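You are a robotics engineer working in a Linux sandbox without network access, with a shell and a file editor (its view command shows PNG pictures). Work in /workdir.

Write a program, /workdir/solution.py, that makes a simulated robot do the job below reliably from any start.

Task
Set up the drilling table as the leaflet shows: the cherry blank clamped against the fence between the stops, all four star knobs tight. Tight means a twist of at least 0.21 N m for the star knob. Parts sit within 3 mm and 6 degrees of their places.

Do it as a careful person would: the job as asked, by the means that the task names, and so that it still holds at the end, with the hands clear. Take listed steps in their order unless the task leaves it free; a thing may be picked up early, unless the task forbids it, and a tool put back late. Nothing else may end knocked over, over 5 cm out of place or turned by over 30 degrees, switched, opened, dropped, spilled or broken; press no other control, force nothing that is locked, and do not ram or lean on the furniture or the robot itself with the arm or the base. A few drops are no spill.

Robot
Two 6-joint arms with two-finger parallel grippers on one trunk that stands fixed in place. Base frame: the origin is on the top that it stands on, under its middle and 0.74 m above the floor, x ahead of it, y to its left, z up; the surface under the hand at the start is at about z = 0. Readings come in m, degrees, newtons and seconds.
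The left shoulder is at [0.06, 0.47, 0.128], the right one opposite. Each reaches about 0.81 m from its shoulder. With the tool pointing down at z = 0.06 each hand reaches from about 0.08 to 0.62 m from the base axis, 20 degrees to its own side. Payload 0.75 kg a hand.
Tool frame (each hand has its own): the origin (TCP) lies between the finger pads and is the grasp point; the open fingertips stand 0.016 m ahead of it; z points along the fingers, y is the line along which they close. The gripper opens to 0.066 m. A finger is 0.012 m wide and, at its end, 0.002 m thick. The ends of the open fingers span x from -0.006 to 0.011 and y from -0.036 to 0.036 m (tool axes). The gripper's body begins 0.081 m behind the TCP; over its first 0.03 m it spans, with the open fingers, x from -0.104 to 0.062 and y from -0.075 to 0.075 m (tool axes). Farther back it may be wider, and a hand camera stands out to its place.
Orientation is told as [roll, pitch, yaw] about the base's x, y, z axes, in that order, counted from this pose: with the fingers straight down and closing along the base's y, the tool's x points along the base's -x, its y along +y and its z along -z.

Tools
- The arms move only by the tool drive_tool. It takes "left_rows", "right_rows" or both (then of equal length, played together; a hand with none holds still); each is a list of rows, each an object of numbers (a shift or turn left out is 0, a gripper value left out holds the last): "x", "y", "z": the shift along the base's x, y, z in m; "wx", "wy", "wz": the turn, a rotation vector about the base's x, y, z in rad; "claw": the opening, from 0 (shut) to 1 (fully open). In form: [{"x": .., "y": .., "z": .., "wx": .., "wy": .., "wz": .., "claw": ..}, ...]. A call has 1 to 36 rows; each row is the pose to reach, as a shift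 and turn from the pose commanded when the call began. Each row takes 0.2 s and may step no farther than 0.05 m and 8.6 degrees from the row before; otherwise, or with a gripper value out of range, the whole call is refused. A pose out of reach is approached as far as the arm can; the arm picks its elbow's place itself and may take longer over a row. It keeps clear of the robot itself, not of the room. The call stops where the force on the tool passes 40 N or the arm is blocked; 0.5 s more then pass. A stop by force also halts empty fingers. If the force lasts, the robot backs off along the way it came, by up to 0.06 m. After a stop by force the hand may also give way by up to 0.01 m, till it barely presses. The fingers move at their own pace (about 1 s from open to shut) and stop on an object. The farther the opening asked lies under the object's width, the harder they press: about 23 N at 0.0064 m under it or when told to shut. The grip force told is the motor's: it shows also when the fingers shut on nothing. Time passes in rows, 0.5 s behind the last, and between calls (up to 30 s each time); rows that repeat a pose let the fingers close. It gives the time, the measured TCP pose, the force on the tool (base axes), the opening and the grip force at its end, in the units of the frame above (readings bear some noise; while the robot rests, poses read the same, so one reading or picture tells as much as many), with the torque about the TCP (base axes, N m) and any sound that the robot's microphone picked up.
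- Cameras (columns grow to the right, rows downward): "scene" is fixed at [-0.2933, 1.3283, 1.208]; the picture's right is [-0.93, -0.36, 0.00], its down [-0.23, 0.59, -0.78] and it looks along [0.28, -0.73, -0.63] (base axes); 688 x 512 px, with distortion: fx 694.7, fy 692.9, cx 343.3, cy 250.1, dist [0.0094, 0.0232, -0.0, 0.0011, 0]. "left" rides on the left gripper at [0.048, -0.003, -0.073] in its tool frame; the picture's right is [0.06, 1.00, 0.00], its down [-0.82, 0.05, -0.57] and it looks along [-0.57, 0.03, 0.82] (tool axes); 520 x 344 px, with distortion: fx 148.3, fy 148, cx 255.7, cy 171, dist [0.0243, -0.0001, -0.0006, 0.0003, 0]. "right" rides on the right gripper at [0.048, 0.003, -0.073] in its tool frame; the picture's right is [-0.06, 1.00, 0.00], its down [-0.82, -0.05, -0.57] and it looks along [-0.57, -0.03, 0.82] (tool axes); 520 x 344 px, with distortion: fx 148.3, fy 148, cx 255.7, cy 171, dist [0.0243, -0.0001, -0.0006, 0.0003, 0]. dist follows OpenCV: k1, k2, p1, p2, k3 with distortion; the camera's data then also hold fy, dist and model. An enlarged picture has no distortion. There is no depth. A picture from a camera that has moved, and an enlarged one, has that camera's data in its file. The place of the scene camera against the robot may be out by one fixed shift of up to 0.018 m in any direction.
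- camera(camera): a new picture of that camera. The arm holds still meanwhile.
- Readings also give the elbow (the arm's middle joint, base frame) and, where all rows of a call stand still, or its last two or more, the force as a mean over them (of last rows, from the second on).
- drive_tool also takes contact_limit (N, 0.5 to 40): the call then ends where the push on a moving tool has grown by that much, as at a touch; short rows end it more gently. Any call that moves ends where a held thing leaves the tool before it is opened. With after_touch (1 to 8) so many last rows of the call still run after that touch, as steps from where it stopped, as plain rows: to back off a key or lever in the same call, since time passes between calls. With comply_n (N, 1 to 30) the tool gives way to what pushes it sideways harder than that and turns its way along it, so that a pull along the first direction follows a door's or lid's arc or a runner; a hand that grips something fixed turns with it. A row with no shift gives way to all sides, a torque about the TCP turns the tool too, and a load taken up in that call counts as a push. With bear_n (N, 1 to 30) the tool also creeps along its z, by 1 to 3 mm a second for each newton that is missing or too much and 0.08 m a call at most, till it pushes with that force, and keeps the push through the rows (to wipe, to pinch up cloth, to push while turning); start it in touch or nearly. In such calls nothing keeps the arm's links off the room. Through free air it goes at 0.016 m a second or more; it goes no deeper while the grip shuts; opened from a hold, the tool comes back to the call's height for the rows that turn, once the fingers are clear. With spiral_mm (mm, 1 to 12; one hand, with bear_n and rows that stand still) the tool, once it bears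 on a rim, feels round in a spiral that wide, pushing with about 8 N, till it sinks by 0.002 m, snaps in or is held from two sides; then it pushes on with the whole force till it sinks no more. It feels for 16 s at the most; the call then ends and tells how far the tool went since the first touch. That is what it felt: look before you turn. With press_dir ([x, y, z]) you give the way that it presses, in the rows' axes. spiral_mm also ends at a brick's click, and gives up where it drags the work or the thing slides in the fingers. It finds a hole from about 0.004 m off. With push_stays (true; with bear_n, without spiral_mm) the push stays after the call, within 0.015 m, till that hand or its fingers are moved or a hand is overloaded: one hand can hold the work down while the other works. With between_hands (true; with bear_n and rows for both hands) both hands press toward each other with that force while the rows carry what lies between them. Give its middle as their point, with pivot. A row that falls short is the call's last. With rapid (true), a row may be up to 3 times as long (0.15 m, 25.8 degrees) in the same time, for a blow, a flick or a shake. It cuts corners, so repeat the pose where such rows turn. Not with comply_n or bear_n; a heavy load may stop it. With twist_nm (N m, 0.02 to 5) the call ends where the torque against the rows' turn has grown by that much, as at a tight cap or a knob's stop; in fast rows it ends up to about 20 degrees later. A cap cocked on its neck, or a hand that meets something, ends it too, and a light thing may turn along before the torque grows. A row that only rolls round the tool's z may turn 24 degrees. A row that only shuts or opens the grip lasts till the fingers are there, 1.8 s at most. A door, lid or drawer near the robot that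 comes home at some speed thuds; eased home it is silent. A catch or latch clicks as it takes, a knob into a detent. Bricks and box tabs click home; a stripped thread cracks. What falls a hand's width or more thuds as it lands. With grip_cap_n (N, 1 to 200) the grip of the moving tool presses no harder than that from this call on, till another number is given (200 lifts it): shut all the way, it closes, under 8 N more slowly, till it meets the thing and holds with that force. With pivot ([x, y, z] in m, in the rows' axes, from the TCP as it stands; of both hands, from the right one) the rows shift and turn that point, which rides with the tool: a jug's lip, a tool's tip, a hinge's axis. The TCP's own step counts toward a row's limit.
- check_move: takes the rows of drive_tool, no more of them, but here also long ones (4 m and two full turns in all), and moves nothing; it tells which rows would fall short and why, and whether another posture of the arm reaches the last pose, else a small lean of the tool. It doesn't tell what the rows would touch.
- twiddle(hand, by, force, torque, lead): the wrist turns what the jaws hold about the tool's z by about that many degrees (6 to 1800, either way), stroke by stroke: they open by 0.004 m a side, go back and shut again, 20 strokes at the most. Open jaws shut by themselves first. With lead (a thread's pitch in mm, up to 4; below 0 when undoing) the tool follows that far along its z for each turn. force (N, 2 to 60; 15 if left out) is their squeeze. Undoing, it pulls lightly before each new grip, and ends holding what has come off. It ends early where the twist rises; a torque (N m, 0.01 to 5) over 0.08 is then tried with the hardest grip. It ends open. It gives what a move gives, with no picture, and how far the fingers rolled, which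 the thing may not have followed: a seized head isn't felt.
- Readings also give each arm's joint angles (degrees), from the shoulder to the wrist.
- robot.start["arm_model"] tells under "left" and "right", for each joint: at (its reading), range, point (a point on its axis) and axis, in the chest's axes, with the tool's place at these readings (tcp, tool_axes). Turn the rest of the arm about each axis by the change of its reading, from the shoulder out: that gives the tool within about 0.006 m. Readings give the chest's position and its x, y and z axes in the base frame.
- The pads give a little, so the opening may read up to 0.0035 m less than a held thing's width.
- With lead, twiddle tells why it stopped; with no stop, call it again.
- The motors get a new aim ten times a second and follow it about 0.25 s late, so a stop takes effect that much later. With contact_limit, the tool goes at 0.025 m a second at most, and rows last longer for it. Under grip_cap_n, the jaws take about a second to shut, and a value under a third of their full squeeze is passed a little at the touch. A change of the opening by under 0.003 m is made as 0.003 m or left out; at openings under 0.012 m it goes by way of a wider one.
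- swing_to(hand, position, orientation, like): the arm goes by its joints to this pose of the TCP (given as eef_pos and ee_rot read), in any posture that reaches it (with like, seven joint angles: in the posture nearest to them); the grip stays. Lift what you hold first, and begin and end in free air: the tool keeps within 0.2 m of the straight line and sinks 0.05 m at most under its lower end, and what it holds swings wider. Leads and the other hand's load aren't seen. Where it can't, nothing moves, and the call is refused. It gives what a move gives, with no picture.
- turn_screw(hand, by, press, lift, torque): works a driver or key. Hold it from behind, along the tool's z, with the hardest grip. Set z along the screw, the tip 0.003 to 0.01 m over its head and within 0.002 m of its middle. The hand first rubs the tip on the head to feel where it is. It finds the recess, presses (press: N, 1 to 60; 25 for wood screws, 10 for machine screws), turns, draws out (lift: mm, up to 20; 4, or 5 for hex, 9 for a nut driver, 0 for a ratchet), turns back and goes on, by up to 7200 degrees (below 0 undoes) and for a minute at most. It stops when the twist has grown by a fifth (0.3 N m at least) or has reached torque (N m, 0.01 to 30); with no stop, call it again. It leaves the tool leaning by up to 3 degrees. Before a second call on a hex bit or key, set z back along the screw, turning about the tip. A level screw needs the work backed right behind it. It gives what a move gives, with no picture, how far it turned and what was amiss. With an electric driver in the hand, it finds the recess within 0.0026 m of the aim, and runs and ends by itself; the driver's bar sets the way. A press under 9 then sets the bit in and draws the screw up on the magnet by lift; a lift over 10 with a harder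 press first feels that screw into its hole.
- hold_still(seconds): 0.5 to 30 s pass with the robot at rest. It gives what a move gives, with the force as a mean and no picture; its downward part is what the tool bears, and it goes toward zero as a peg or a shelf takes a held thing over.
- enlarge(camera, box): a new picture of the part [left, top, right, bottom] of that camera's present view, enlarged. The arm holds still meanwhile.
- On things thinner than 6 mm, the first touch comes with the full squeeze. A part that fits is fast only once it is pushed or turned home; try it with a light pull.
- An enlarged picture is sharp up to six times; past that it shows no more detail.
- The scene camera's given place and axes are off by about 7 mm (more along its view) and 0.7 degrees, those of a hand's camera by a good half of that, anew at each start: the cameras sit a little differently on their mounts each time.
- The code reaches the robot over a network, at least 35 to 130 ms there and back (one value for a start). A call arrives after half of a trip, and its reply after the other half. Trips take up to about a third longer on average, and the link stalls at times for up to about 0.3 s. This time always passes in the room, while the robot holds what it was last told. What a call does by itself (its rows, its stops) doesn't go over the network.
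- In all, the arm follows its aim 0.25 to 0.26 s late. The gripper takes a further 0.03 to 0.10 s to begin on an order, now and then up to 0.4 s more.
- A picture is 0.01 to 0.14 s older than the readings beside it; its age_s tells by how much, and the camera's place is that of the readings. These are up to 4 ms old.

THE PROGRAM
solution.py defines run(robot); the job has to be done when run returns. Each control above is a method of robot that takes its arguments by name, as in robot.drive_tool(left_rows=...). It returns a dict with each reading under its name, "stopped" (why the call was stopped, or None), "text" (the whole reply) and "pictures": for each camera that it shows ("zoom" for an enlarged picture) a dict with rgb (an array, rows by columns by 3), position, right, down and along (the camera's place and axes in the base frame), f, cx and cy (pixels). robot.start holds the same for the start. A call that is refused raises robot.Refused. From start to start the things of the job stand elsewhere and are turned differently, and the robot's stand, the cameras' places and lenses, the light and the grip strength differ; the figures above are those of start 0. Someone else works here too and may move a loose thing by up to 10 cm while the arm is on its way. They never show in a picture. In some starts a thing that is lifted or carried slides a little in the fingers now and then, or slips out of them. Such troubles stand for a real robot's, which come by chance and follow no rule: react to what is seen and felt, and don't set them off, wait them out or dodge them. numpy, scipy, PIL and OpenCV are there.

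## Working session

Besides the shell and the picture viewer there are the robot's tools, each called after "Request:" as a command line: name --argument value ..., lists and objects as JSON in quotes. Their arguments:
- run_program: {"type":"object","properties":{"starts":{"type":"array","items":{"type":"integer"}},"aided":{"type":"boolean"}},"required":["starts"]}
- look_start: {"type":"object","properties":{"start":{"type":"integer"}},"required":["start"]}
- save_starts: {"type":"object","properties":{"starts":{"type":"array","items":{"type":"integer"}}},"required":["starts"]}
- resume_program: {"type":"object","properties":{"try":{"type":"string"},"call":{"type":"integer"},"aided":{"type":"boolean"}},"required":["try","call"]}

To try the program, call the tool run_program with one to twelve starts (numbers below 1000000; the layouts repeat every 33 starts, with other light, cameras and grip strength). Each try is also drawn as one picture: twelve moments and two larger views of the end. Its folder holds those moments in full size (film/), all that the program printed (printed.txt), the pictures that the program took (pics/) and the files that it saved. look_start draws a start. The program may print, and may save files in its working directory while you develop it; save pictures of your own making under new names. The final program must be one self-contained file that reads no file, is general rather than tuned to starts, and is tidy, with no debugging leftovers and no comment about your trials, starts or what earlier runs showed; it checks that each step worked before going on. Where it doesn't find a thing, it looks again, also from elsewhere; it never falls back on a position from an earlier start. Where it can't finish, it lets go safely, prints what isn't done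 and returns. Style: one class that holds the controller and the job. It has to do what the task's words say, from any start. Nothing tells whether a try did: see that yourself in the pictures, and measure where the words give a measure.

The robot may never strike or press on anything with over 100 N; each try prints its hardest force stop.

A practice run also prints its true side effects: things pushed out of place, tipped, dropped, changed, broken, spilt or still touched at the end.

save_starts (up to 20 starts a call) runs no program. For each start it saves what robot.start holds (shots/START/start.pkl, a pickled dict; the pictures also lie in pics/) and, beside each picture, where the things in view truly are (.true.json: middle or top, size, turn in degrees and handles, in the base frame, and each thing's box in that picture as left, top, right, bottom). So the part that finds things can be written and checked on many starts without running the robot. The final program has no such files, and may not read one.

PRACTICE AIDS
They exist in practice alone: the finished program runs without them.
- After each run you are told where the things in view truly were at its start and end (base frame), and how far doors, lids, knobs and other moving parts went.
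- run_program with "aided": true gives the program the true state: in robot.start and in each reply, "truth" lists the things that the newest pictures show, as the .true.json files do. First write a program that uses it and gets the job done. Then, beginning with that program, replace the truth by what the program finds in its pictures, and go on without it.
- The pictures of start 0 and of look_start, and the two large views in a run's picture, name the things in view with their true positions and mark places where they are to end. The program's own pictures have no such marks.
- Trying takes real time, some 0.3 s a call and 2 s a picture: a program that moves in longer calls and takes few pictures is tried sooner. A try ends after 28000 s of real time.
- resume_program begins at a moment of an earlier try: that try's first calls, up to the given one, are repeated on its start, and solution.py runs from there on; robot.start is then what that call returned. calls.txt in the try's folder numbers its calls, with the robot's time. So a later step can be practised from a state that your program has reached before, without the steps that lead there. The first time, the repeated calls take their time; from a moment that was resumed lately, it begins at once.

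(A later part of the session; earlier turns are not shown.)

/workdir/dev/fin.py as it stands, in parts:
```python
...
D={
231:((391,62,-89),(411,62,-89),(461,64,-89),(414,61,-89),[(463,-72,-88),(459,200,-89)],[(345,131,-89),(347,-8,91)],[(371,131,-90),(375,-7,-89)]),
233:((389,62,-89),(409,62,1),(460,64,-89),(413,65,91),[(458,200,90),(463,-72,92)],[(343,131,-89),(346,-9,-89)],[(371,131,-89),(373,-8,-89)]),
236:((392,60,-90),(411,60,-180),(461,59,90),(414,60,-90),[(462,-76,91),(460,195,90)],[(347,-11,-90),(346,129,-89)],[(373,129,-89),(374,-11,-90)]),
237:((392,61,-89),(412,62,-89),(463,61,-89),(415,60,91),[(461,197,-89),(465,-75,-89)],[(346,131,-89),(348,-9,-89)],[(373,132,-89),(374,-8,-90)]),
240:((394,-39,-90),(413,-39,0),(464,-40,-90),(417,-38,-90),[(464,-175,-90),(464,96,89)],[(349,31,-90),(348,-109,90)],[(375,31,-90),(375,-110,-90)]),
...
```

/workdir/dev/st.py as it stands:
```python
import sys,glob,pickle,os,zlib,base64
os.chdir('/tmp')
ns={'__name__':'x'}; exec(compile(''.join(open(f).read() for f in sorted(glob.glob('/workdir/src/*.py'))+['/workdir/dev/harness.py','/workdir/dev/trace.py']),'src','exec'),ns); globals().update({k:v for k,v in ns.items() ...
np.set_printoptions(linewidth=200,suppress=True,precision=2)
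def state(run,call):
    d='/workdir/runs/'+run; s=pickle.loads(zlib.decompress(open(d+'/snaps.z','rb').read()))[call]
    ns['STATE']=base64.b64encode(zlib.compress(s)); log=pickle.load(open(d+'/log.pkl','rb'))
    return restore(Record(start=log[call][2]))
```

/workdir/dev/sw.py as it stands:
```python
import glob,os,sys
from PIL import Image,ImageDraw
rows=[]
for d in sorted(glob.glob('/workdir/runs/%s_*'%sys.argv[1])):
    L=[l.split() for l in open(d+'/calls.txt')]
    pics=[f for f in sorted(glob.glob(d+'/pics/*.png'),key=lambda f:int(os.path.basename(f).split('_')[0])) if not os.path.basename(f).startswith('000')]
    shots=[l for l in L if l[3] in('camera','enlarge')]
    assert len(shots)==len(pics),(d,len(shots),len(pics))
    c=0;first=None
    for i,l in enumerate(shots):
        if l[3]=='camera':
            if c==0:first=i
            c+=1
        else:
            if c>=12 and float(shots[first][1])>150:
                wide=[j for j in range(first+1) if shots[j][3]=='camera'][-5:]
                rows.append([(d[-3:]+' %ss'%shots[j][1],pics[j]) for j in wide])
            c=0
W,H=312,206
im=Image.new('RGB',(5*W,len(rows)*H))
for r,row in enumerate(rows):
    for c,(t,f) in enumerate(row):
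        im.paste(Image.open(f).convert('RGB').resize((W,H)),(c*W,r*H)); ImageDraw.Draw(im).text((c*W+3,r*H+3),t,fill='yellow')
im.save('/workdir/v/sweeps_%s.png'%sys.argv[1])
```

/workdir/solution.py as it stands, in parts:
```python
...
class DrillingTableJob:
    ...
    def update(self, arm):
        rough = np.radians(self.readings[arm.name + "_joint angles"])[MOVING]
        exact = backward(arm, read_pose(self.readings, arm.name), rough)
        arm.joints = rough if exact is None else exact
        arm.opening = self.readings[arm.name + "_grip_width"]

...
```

View /workdir/v/sweeps_048.png

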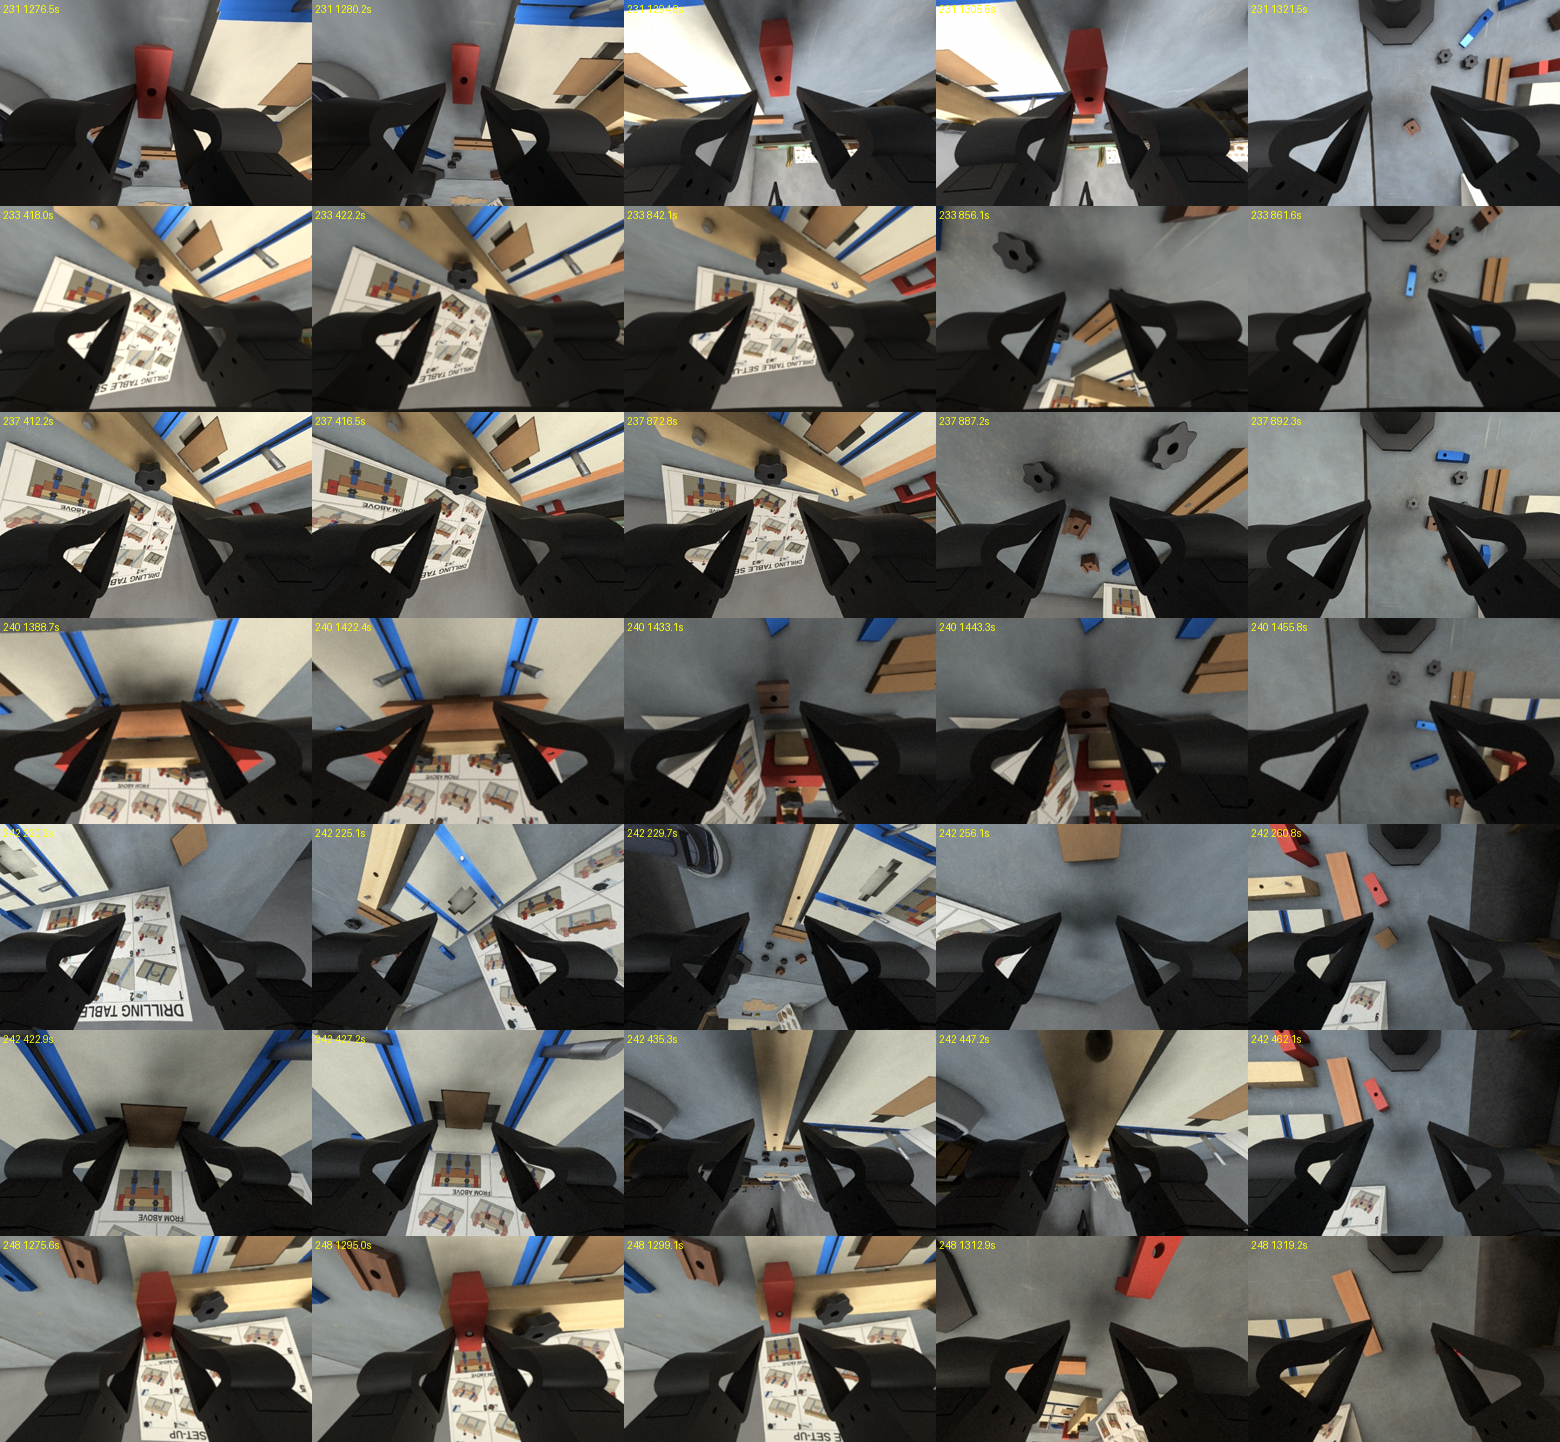

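Request:
run_program --starts '[252,258,260,261,265,268,272,277,279,288]'

```text
start 252: the program ran to its end; ended at 2590 s after 1150 calls; force stops 0; side effects: none; picture: runs/049_start252/film.png
truly, at the start (base frame, m): drilling table middle [0.395, -0.04, 0.044], turned -90.0 degrees; backer insert middle [0.556, 0.357, 0.009], turned 134.0 degrees; maple fence middle [0.237, -0.078, 0.029], turned -92.0 degrees; cherry rail blank middle [0.245, 0.181, 0.01], turned 3.0 degrees; stop block middle [0.177, 0.342, 0.029], turned -87.0 degrees; walnut riser middle [0.114, -0.038, 0.015], turned 41.0 degrees; hold-down arm middle [0.222, -0.532, 0.008], turned -54.0 degrees; stop block middle [0.38, 0.33, 0.029], turned -82.0 degrees; walnut riser middle [0.518, -0.282, 0.015], turned 67.0 degrees; hold-down arm middle [0.059, -0.17, 0.008], turned 83.0 degrees; star knob middle [0.114, -0.287, 0.011], turned -25.0 degrees; star knob middle [0.196, -0.45, 0.011], turned -70.0 degrees; star knob middle [0.461, -0.39, 0.011], turned 67.0 degrees; star knob middle [0.337, -0.469, 0.011], turned -71.0 degrees
truly, at the end (base frame, m): drilling table middle [0.391, -0.039, 0.044], turned -89.0 degrees; backer insert middle [0.411, -0.039, 0.021], turned 91.0 degrees; maple fence middle [0.461, -0.037, 0.059], turned 91.0 degrees; cherry rail blank middle [0.414, -0.038, 0.04], turned -89.0 degrees; stop block middle [0.458, 0.098, 0.06], turned -89.0 degrees; walnut riser middle [0.344, 0.029, 0.04], turned 91.0 degrees; hold-down arm middle [0.373, -0.11, 0.057], turned -89.0 degrees; stop block middle [0.464, -0.173, 0.06], turned 91.0 degrees; walnut riser middle [0.347, -0.111, 0.04], turned 91.0 degrees; hold-down arm middle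 [0.371, 0.03, 0.057], turned -89.0 degrees; star knob middle [0.462, -0.108, 0.085], turned -59.0 degrees; star knob middle [0.344, 0.03, 0.076], turned 163.0 degrees; star knob middle [0.459, 0.032, 0.085], turned 46.0 degrees; star knob middle [0.347, -0.11, 0.076], turned -78.0 degrees
The drilling table is set up.

start 258: the program ran to its end; ended at 2595 s after 1110 calls; force stops 0; side effects: none; picture: runs/049_start258/film.png
truly, at the start (base frame, m): drilling table middle [0.395, -0.04, 0.044], turned -90.0 degrees; backer insert middle [0.442, 0.365, 0.009], turned -64.0 degrees; maple fence middle [0.237, -0.032, 0.029], turned -92.0 degrees; cherry rail blank middle [0.468, 0.211, 0.01], turned 6.0 degrees; stop block middle [0.199, 0.266, 0.029], turned -84.0 degrees; walnut riser middle [0.327, -0.482, 0.015], turned -14.0 degrees; hold-down arm middle [0.114, -0.293, 0.008], turned 94.0 degrees; stop block middle [0.325, 0.387, 0.029], turned -92.0 degrees; walnut riser middle [0.165, -0.178, 0.015], turned -117.0 degrees; hold-down arm middle [0.483, -0.316, 0.008], turned -22.0 degrees; star knob middle [0.183, -0.387, 0.011], turned -114.0 degrees; star knob middle [0.241, -0.482, 0.011], turned 8.0 degrees; star knob middle [0.267, -0.339, 0.011], turned -61.0 degrees; star knob middle [0.408, -0.38, 0.011], turned -29.0 degrees; drilling table leaflet middle [0.68, -0.123, 0.133], turned -90.0 degrees
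truly, at the end (base frame, m): drilling table middle [0.393, -0.04, 0.044], turned -90.0 degrees; backer insert middle [0.413, -0.04, 0.021], turned 180.0 degrees; maple fence middle [0.464, -0.04, 0.059], turned -90.0 degrees; cherry rail blank middle [0.417, -0.04, 0.04], turned 90.0 degrees; stop block middle [0.465, 0.096, 0.06], turned 89.0 degrees; walnut riser middle [0.349, -0.11, 0.04], turned 90.0 degrees; hold-down arm middle [0.376, 0.029, 0.057], turned -90.0 degrees; stop block middle [0.464, -0.175, 0.06], turned 90.0 degrees; walnut riser middle [0.349, 0.03, 0.04], turned -90.0 degrees; hold-down arm middle [0.376, -0.11, 0.057], turned -90.0 degrees; star knob middle [0.348, -0.11, 0.076], turned -143.0 degrees; star knob middle [0.349, 0.03, 0.076], turned -46.0 degrees; star knob middle [0.464, 0.029, 0.085], turned -157.0 degrees; star knob middle [0.463, -0.111, 0.085], turned 0.0 degrees
The drilling table is set up.

start 260: the program ran to its end; ended at 3428 s after 1410 calls; force stops 0; side effects: none; picture: runs/049_start260/film.png
truly, at the start (base frame, m): drilling table middle [0.395, -0.04, 0.044], turned -90.0 degrees; backer insert middle [0.327, 0.342, 0.009], turned -112.0 degrees; maple fence middle [0.24, -0.062, 0.029], turned -89.0 degrees; cherry rail blank middle [0.361, 0.195, 0.01], turned 11.0 degrees; stop block middle [0.135, 0.322, 0.029], turned -70.0 degrees; walnut riser middle [0.102, -0.257, 0.015], turned -12.0 degrees; hold-down arm middle [0.419, -0.299, 0.008], turned 62.0 degrees; stop block middle [0.463, 0.408, 0.029], turned 147.0 degrees; walnut riser middle [0.172, -0.151, 0.015], turned -72.0 degrees; hold-down arm middle [0.27, -0.569, 0.008], turned -111.0 degrees; star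 knob middle [0.241, -0.326, 0.011], turned -90.0 degrees; star knob middle [0.232, -0.392, 0.011], turned -51.0 degrees; star knob middle [0.31, -0.384, 0.011], turned -76.0 degrees; star knob middle [0.389, -0.392, 0.011], turned -53.0 degrees
truly, at the end (base frame, m): drilling table middle [0.393, -0.041, 0.044], turned -90.0 degrees; backer insert middle [0.413, -0.04, 0.021], turned 180.0 degrees; maple fence middle [0.462, -0.041, 0.059], turned -90.0 degrees; cherry rail blank middle [0.415, -0.039, 0.04], turned -90.0 degrees; stop block middle [0.463, 0.095, 0.06], turned -92.0 degrees; walnut riser middle [0.348, -0.111, 0.04], turned -91.0 degrees; hold-down arm middle [0.374, 0.029, 0.057], turned -90.0 degrees; stop block middle [0.462, -0.176, 0.06], turned -90.0 degrees; walnut riser middle [0.348, 0.03, 0.04], turned -90.0 degrees; hold-down arm middle [0.374, -0.111, 0.057], turned -91.0 degrees; star knob middle [0.347, -0.111, 0.076], turned 174.0 degrees; star knob middle [0.348, 0.029, 0.076], turned 132.0 degrees; star knob middle [0.462, -0.111, 0.085], turned -59.0 degrees; star knob middle [0.463, 0.029, 0.085], turned -2.0 degrees
The drilling table is set up.

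start 261: the program ran to its end; ended at 2312 s after 975 calls; force stops 0; side effects: none; picture: runs/049_start261/film.png
truly, at the start (base frame, m): drilling table middle [0.295, 0.06, 0.044], turned -90.0 degrees; backer insert middle [0.398, 0.488, 0.009], turned -65.0 degrees; maple fence middle [0.112, 0.043, 0.029], turned -98.0 degrees; cherry rail blank middle [0.286, 0.293, 0.01], turned -4.0 degrees; stop block middle [0.021, 0.157, 0.029], turned 170.0 degrees; walnut riser middle [0.351, -0.312, 0.015], turned -109.0 degrees; hold-down arm middle [0.326, -0.144, 0.008], turned -97.0 degrees; stop block middle [0.278, 0.385, 0.029], turned 25.0 degrees; walnut riser middle [-0.06, -0.252, 0.015], turned -118.0 degrees; hold-down arm middle [0.366, -0.199, 0.008], turned -100.0 degrees; star knob middle [0.061, -0.183, 0.011], turned -70.0 degrees; star knob middle [0.241, -0.415, 0.011], turned 9.0 degrees; star knob middle [0.182, -0.258, 0.011], turned -66.0 degrees; star knob middle [0.26, -0.333, 0.011], turned 132.0 degrees; drilling table leaflet middle [0.573, 0.062, 0.133], turned -101.0 degrees
truly, at the end (base frame, m): drilling table middle [0.292, 0.061, 0.044], turned -89.0 degrees; backer insert middle [0.312, 0.061, 0.021], turned -90.0 degrees; maple fence middle [0.362, 0.062, 0.059], turned -89.0 degrees; cherry rail blank middle [0.315, 0.06, 0.04], turned -89.0 degrees; stop block middle [0.364, -0.074, 0.06], turned 92.0 degrees; walnut riser middle [0.248, -0.01, 0.04], turned -89.0 degrees; hold-down arm middle [0.274, 0.13, 0.057], turned -90.0 degrees; stop block middle [0.36, 0.197, 0.06], turned 91.0 degrees; walnut riser middle [0.247, 0.13, 0.04], turned -89.0 degrees; hold-down arm middle [0.275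, -0.01, 0.057], turned -90.0 degrees; star knob middle [0.363, -0.008, 0.085], turned -141.0 degrees; star knob middle [0.248, -0.01, 0.076], turned 14.0 degrees; star knob middle [0.247, 0.13, 0.076], turned -106.0 degrees; star knob middle [0.362, 0.132, 0.085], turned -180.0 degrees
The drilling table is set up.

start 265: the program ran to its end; ended at 2602 s after 1146 calls; force stops 0; side effects: none; picture: runs/049_start265/film.png
truly, at the start (base frame, m): drilling table middle [0.395, 0.06, 0.044], turned -90.0 degrees; backer insert middle [0.471, 0.479, 0.009], turned -173.0 degrees; maple fence middle [0.219, 0.014, 0.029], turned 87.0 degrees; cherry rail blank middle [0.393, 0.282, 0.01], turned -5.0 degrees; stop block middle [0.058, 0.266, 0.029], turned -43.0 degrees; walnut riser middle [0.165, -0.265, 0.015], turned 69.0 degrees; hold-down arm middle [0.381, -0.373, 0.008], turned 173.0 degrees; stop block middle [0.355, 0.536, 0.029], turned 101.0 degrees; walnut riser middle [0.477, -0.192, 0.015], turned -73.0 degrees; hold-down arm middle [0.578, -0.236, 0.008], turned -154.0 degrees; star knob middle [0.244, -0.255, 0.011], turned -60.0 degrees; star knob middle [0.271, -0.41, 0.011], turned 87.0 degrees; star knob middle [0.328, -0.268, 0.011], turned -150.0 degrees; star knob middle [0.247, -0.321, 0.011], turned -19.0 degrees; drilling table leaflet middle [0.686, 0.14, 0.133], turned -95.0 degrees
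truly, at the end (base frame, m): drilling table middle [0.388, 0.063, 0.044], turned -88.0 degrees; backer insert middle [0.408, 0.063, 0.021], turned -178.0 degrees; maple fence middle [0.458, 0.065, 0.059], turned 92.0 degrees; cherry rail blank middle [0.41, 0.063, 0.04], turned -88.0 degrees; stop block middle [0.452, 0.201, 0.06], turned 92.0 degrees; walnut riser middle [0.345, -0.009, 0.04], turned 92.0 degrees; hold-down arm middle [0.373, -0.007, 0.057], turned -88.0 degrees; stop block middle [0.463, -0.07, 0.06], turned -88.0 degrees; walnut riser middle [0.34, 0.131, 0.04], turned -88.0 degrees; hold-down arm middle [0.368, 0.132, 0.057], turned -88.0 degrees; star knob middle [0.461, -0.005, 0.085], turned -74.0 degrees; star knob middle [0.456, 0.135, 0.085], turned 139.0 degrees; star knob middle [0.346, -0.009, 0.076], turned 151.0 degrees; star knob middle [0.341, 0.131, 0.076], turned 59.0 degrees
The drilling table is set up.

start 268: the program ran to its end; ended at 2611 s after 1148 calls; force stops 0; side effects: none; picture: runs/049_start268/film.png
truly, at the start (base frame, m): drilling table middle [0.395, 0.06, 0.044], turned -90.0 degrees; backer insert middle [0.381, 0.428, 0.009], turned -65.0 degrees; maple fence middle [0.2, 0.073, 0.029], turned -101.0 degrees; cherry rail blank middle [0.357, 0.33, 0.01], turned 0.0 degrees; stop block middle [0.18, 0.307, 0.029], turned -1.0 degrees; walnut riser middle [0.249, -0.391, 0.015], turned 10.0 degrees; hold-down arm middle [0.48, -0.167, 0.008], turned 130.0 degrees; stop block middle [0.506, 0.519, 0.029], turned -88.0 degrees; walnut riser middle [0.432, -0.37, 0.015], turned -84.0 degrees; hold-down arm middle [0.08, -0.117, 0.008], turned -81.0 degrees; star knob middle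 [0.141, -0.186, 0.011], turned -59.0 degrees; star knob middle [0.211, -0.328, 0.011], turned -91.0 degrees; star knob middle [0.423, -0.274, 0.011], turned -66.0 degrees; star knob middle [0.366, -0.372, 0.011], turned -65.0 degrees; drilling table leaflet middle [0.686, 0.092, 0.133], turned -79.0 degrees
truly, at the end (base frame, m): drilling table middle [0.393, 0.06, 0.044], turned -90.0 degrees; backer insert middle [0.413, 0.06, 0.021], turned -90.0 degrees; maple fence middle [0.464, 0.059, 0.059], turned 90.0 degrees; cherry rail blank middle [0.416, 0.06, 0.04], turned -90.0 degrees; stop block middle [0.464, 0.195, 0.06], turned 89.0 degrees; walnut riser middle [0.348, -0.01, 0.04], turned 90.0 degrees; hold-down arm middle [0.375, 0.13, 0.057], turned -90.0 degrees; stop block middle [0.463, -0.077, 0.06], turned 90.0 degrees; walnut riser middle [0.348, 0.13, 0.04], turned 90.0 degrees; hold-down arm middle [0.374, -0.01, 0.057], turned -91.0 degrees; star knob middle [0.463, 0.13, 0.085], turned -30.0 degrees; star knob middle [0.348, 0.13, 0.076], turned 176.0 degrees; star knob middle [0.463, -0.01, 0.085], turned -95.0 degrees; star knob middle [0.348, -0.01, 0.076], turned -61.0 degrees
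The drilling table is set up.

start 272: the program ran to its end; ended at 2485 s after 1140 calls; force stops 0; side effects: none; picture: runs/049_start272/film.png
truly, at the start (base frame, m): drilling table middle [0.395, 0.06, 0.044], turned -90.0 degrees; backer insert middle [0.515, 0.441, 0.009], turned 28.0 degrees; maple fence middle [0.241, 0.074, 0.029], turned -92.0 degrees; cherry rail blank middle [0.474, 0.293, 0.01], turned 2.0 degrees; stop block middle [0.158, 0.338, 0.029], turned 28.0 degrees; walnut riser middle [0.106, -0.169, 0.015], turned -152.0 degrees; hold-down arm middle [0.135, -0.062, 0.008], turned 146.0 degrees; stop block middle [0.377, 0.393, 0.029], turned -44.0 degrees; walnut riser middle [0.121, -0.312, 0.015], turned -11.0 degrees; hold-down arm middle [0.403, -0.257, 0.008], turned -62.0 degrees; star knob middle [0.174, -0.244, 0.011], turned -107.0 degrees; star knob middle [0.241, -0.379, 0.011], turned -67.0 degrees; star knob middle [0.378, -0.179, 0.011], turned -56.0 degrees; star knob middle [0.335, -0.391, 0.011], turned -29.0 degrees; drilling table leaflet middle [0.7, 0.005, 0.133], turned -96.0 degrees
truly, at the end (base frame, m): drilling table middle [0.39, 0.063, 0.044], turned -89.0 degrees; backer insert middle [0.41, 0.063, 0.021], turned 1.0 degrees; maple fence middle [0.461, 0.064, 0.059], turned 91.0 degrees; cherry rail blank middle [0.413, 0.062, 0.04], turned -89.0 degrees; stop block middle [0.464, -0.072, 0.06], turned -89.0 degrees; walnut riser middle [0.346, -0.008, 0.04], turned -88.0 degrees; hold-down arm middle [0.374, -0.007, 0.057], turned -87.0 degrees; stop block middle [0.457, 0.2, 0.06], turned -89.0 degrees; walnut riser middle [0.344, 0.132, 0.04], turned -89.0 degrees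; hold-down arm middle [0.371, 0.133, 0.057], turned -89.0 degrees; star knob middle [0.344, 0.132, 0.076], turned -168.0 degrees; star knob middle [0.459, 0.134, 0.085], turned -13.0 degrees; star knob middle [0.462, -0.006, 0.085], turned -86.0 degrees; star knob middle [0.347, -0.008, 0.076], turned -15.0 degrees
The drilling table is set up.

start 277: the program ran to its end; ended at 2511 s after 1105 calls; force stops 0; side effects: none; picture: runs/049_start277/film.png
truly, at the start (base frame, m): drilling table middle [0.395, -0.04, 0.044], turned -90.0 degrees; backer insert middle [0.629, 0.364, 0.009], turned -141.0 degrees; maple fence middle [0.228, -0.016, 0.029], turned -94.0 degrees; cherry rail blank middle [0.284, 0.24, 0.01], turned 171.0 degrees; stop block middle [0.5, 0.279, 0.029], turned 99.0 degrees; walnut riser middle [0.317, -0.533, 0.015], turned -118.0 degrees; hold-down arm middle [0.479, -0.396, 0.008], turned 16.0 degrees; stop block middle [0.179, 0.386, 0.029], turned -65.0 degrees; walnut riser middle [0.373, -0.303, 0.016], turned 21.0 degrees; hold-down arm middle [0.395, -0.462, 0.008], turned -149.0 degrees; star knob middle [0.232, -0.369, 0.011], turned -29.0 degrees; star knob middle [0.203, -0.475, 0.011], turned -90.0 degrees; star knob middle [0.299, -0.373, 0.011], turned -78.0 degrees; star knob middle [0.288, -0.447, 0.011], turned -31.0 degrees; drilling table leaflet middle [0.626, -0.034, 0.133], turned -88.0 degrees
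truly, at the end (base frame, m): drilling table middle [0.393, -0.039, 0.044], turned -90.0 degrees; backer insert middle [0.413, -0.038, 0.021], turned -180.0 degrees; maple fence middle [0.463, -0.038, 0.059], turned -89.0 degrees; cherry rail blank middle [0.416, -0.039, 0.04], turned 91.0 degrees; stop block middle [0.465, -0.174, 0.06], turned -89.0 degrees; walnut riser middle [0.35, -0.109, 0.04], turned -90.0 degrees; hold-down arm middle [0.376, -0.109, 0.057], turned -89.0 degrees; stop block middle [0.461, 0.098, 0.06], turned 90.0 degrees; walnut riser middle [0.348, 0.03, 0.04], turned 90.0 degrees; hold-down arm middle [0.375, 0.03, 0.057], turned -90.0 degrees; star knob middle [0.348, 0.031, 0.076], turned 172.0 degrees; star knob middle [0.349, -0.109, 0.076], turned -64.0 degrees; star knob middle [0.463, 0.032, 0.085], turned -126.0 degrees; star knob middle [0.464, -0.108, 0.085], turned -22.0 degrees
The drilling table is set up.

start 279: the program ran to its end; ended at 2774 s after 1226 calls; force stops 0; side effects: none; picture: runs/049_start279/film.png
truly, at the start (base frame, m): drilling table middle [0.395, 0.06, 0.044], turned -90.0 degrees; backer insert middle [0.451, 0.405, 0.009], turned -173.0 degrees; maple fence middle [0.236, 0.052, 0.029], turned -90.0 degrees; cherry rail blank middle [0.441, 0.305, 0.01], turned 9.0 degrees; stop block middle [0.352, 0.425, 0.029], turned -80.0 degrees; walnut riser middle [0.153, -0.098, 0.015], turned 147.0 degrees; hold-down arm middle [0.405, -0.221, 0.008], turned 165.0 degrees; stop block middle [0.244, 0.377, 0.029], turned -109.0 degrees; walnut riser middle [0.39, -0.33, 0.015], turned -175.0 degrees; hold-down arm middle [0.508, -0.206, 0.008], turned -121.0 degrees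; star knob middle [0.18, -0.248, 0.011], turned -96.0 degrees; star knob middle [0.208, -0.371, 0.011], turned -97.0 degrees; star knob middle [0.303, -0.249, 0.011], turned -83.0 degrees; star knob middle [0.28, -0.352, 0.011], turned -36.0 degrees; drilling table leaflet middle [0.673, 0.025, 0.133], turned -92.0 degrees
truly, at the end (base frame, m): drilling table middle [0.39, 0.059, 0.044], turned -90.0 degrees; backer insert middle [0.41, 0.058, 0.021], turned 0.0 degrees; maple fence middle [0.46, 0.058, 0.059], turned -89.0 degrees; cherry rail blank middle [0.413, 0.057, 0.04], turned -89.0 degrees; stop block middle [0.459, 0.194, 0.06], turned -90.0 degrees; walnut riser middle [0.345, 0.129, 0.04], turned 90.0 degrees; hold-down arm middle [0.373, -0.011, 0.057], turned -89.0 degrees; stop block middle [0.462, -0.077, 0.06], turned 91.0 degrees; walnut riser middle [0.345, -0.011, 0.04], turned -89.0 degrees; hold-down arm middle [0.371, 0.129, 0.057], turned -90.0 degrees; star knob middle [0.46, 0.129, 0.085], turned -106.0 degrees; star knob middle [0.346, -0.012, 0.076], turned -178.0 degrees; star knob middle [0.461, -0.011, 0.085], turned -123.0 degrees; star knob middle [0.345, 0.128, 0.076], turned 0.0 degrees
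The drilling table is set up.

start 288: the program ran to its end; ended at 2596 s after 1148 calls; force stops 0; side effects: none; picture: runs/049_start288/film.png
truly, at the start (base frame, m): drilling table middle [0.395, 0.06, 0.044], turned -90.0 degrees; backer insert middle [0.454, 0.486, 0.009], turned 52.0 degrees; maple fence middle [0.239, 0.059, 0.029], turned -89.0 degrees; cherry rail blank middle [0.355, 0.343, 0.01], turned -7.0 degrees; stop block middle [0.108, 0.272, 0.029], turned -78.0 degrees; walnut riser middle [0.431, -0.27, 0.015], turned 71.0 degrees; hold-down arm middle [0.426, -0.192, 0.008], turned -104.0 degrees; stop block middle [0.26, 0.469, 0.029], turned -58.0 degrees; walnut riser middle [0.133, -0.063, 0.015], turned 29.0 degrees; hold-down arm middle [0.14, -0.177, 0.008], turned -99.0 degrees; star knob middle [0.144, -0.293, 0.011], turned -95.0 degrees; star knob middle [0.234, -0.336, 0.011], turned 124.0 degrees; star knob middle [0.318, -0.251, 0.011], turned -50.0 degrees; star knob middle [0.23, -0.269, 0.011], turned -37.0 degrees; drilling table leaflet middle [0.64, -0.026, 0.133], turned -89.0 degrees
truly, at the end (base frame, m): drilling table middle [0.392, 0.061, 0.044], turned -89.0 degrees; backer insert middle [0.411, 0.062, 0.021], turned 90.0 degrees; maple fence middle [0.463, 0.061, 0.059], turned -89.0 degrees; cherry rail blank middle [0.415, 0.06, 0.04], turned -89.0 degrees; stop block middle [0.461, 0.197, 0.06], turned 90.0 degrees; walnut riser middle [0.348, -0.009, 0.04], turned 91.0 degrees; hold-down arm middle [0.373, 0.131, 0.057], turned -90.0 degrees; stop block middle [0.464, -0.074, 0.06], turned 91.0 degrees; walnut riser middle [0.346, 0.131, 0.04], turned 91.0 degrees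; hold-down arm middle [0.375, -0.009, 0.057], turned -89.0 degrees; star knob middle [0.347, -0.009, 0.076], turned -106.0 degrees; star knob middle [0.346, 0.131, 0.076], turned -162.0 degrees; star knob middle [0.462, -0.008, 0.085], turned -85.0 degrees; star knob middle [0.461, 0.132, 0.085], turned -31.0 degrees
The drilling table is set up.
```

```bash
cd /workdir && cat > dev/fin_more.py <<'E'
D.update({
252:((391,-39,-89),(411,-39,91),(461,-37,91),(414,-38,-89),[(458,98,-89),(464,-173,91)],[(344,29,91),(347,-111,91)],[(373,-110,-89),(371,30,-89)]),
258:((393,-40,-90),(413,-40,180),(464,-40,-90),(417,-40,90),[(465,96,89),(464,-175,90)],[(349,-110,90),(349,30,-90)],[(376,29,-90),(376,-110,-90)]),
260:((393,-41,-90),(413,-40,180),(462,-41,-90),(415,-39,-90),[(463,95,-92),(462,-176,-90)],[(348,-111,-91),(348,30,-90)],[(374,29,-90),(374,-111,-91)]),
261:((292,61,-89),(312,61,-90),(362,62,-89),(315,60,-89),[(364,-74,92),(360,197,91)],[(248,-10,-89),(247,130,-89)],[(274,130,-90),(275,-10,-90)]),
265:((388,63,-88),(408,63,-178),(458,65,92),(410,63,-88),[(452,201,92),(463,-70,-88)],[(345,-9,92),(340,131,-88)],[(373,-7,-88),(368,132,-88)]),
268:((393,60,-90),(413,60,-90),(464,59,90),(416,60,-90),[(464,195,89),(463,-77,90)],[(348,-10,90),(348,130,90)],[(375,130,-90),(374,-10,-91)]),
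272:((390,63,-89),(410,63,1),(461,64,91),(413,62,-89),[(464,-72,-89),(457,200,-89)],[(346,-8,-88),(344,132,-89)],[(374,-7,-87),(371,133,-89)]),
277:((393,-39,-90),(413,-38,-180),(463,-38,-89),(416,-39,91),[(465,-174,-89),(461,98,90)],[(350,-109,-90),(348,30,90)],[(376,-109,-89),(375,30,-90)]),
279:((390,59,-90),(410,58,0),(460,58,-89),(413,57,-89),[(459,194,-90),(462,-77,91)],[(345,129,90),(345,-11,-89)],[(373,-11,-89),(371,129,-90)]),
288:((392,61,-89),(411,62,90),(463,61,-89),(415,60,-89),[(461,197,90),(464,-74,91)],[(348,-9,91),(346,131,91)],[(373,131,-90),(375,-9,-89)]),
})
E
python3 dev/fin.py | tail -10; timeout 400 python3 dev/fb.py 049 | cut -d'|' -f1,3; python3 dev/sw.py 049; for d in runs/049_*; do printf "%s check_move %s; " $(basename $d) $(grep -c check_move $d/calls.txt); cat $d/printed.txt; done; cmp solution.py runs/049_start288/solution.py && cat src/*.py | cmp - solution.py && echo "solution.py is the clean build that was run"; grep -n -E "open\(|pickle|truth|import |print\(" solution.py
```

```text
252 insert 0.3mm/0° fence 0.8mm/0° blank 0.7mm/0° stop 0.7mm/0° riser 1.4mm/0° arm 1.4mm/0°
258 insert 0.0mm/0° fence 1.0mm/0° blank 1.4mm/0° stop 2.1mm/1° riser 1.0mm/0° arm 1.4mm/0°
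260 insert 1.0mm/0° fence 1.0mm/0° blank 2.1mm/0° stop 1.1mm/2° riser 1.0mm/1° arm 1.0mm/1°
261 insert 0.3mm/1° fence 0.2mm/0° blank 1.5mm/0° stop 0.8mm/1° riser 1.2mm/0° arm 1.4mm/1°
265 insert 0.7mm/0° fence 0.4mm/0° blank 1.0mm/0° stop 1.2mm/0° riser 0.7mm/0° arm 0.8mm/0°
268 insert 0.0mm/0° fence 1.4mm/0° blank 0.4mm/0° stop 1.5mm/1° riser 0.0mm/0° arm 1.0mm/1°
272 insert 0.3mm/0° fence 1.0mm/0° blank 1.5mm/0° stop 1.8mm/0° riser 0.3mm/1° arm 0.8mm/2°
277 insert 1.0mm/0° fence 1.0mm/1° blank 0.4mm/1° stop 2.5mm/1° riser 2.0mm/0° arm 1.0mm/1°
279 insert 1.0mm/0° fence 1.0mm/1° blank 2.0mm/1° stop 2.1mm/1° riser 0.0mm/1° arm 1.0mm/1°
288 insert 1.2mm/1° fence 1.6mm/0° blank 1.5mm/0° stop 1.5mm/1° riser 0.8mm/0° arm 0.4mm/1°
252 all 0.62 table 0.84 | blank 0.79 +0.5 +1.0 
258 all 0.56 table 0.90 | blank 0.65 +0.8 +0.0 
260 all 0.52 table 0.88 | blank 0.69 -0.7 +1.9 
261 all 0.63 table 0.93 | blank 0.84 +0.1 -1.1 
265 all 0.60 table 0.92 | blank 0.81 -0.5 -0.3 
268 all 0.63 table 0.95 | blank 0.83 +0.6 +0.3 
272 all 0.64 table 0.90 | blank 0.79 +0.2 -2.0 
277 all 0.62 table 0.89 | blank 0.73 +0.1 +0.1 
279 all 0.65 table 0.96 | blank 0.85 +0.4 -1.2 
288 all 0.59 table 0.95 | blank 0.84 +0.7 -1.5 
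049_start252 check_move 17; The drilling table is set up.
049_start258 check_move 19; The drilling table is set up.
049_start260 check_move 37; The drilling table is set up.
049_start261 check_move 15; The drilling table is set up.
049_start265 check_move 18; The drilling table is set up.
049_start268 check_move 18; The drilling table is set up.
049_start272 check_move 17; The drilling table is set up.
049_start277 check_move 40; The drilling table is set up.
049_start279 check_move 21; The drilling table is set up.
049_start288 check_move 20; The drilling table is set up.
solution.py is the clean build that was run
7:from itertools import product
8:from types import SimpleNamespace as Record
10:import cv2
11:import numpy as np
12:from scipy.linalg import block_diag
13:from scipy.ndimage import gaussian_filter1d
14:from scipy.spatial import ConvexHull
15:from scipy.spatial.transform import Rotation
618:def footprint(model, pose):
662:                                                  for cells in footprint(model, pose) for layer in layers)
1870:            print("The drilling table is set up.")
1872:            print(f"Stopped: {trouble}. Not done: {'; '.join(steps)}.")
```

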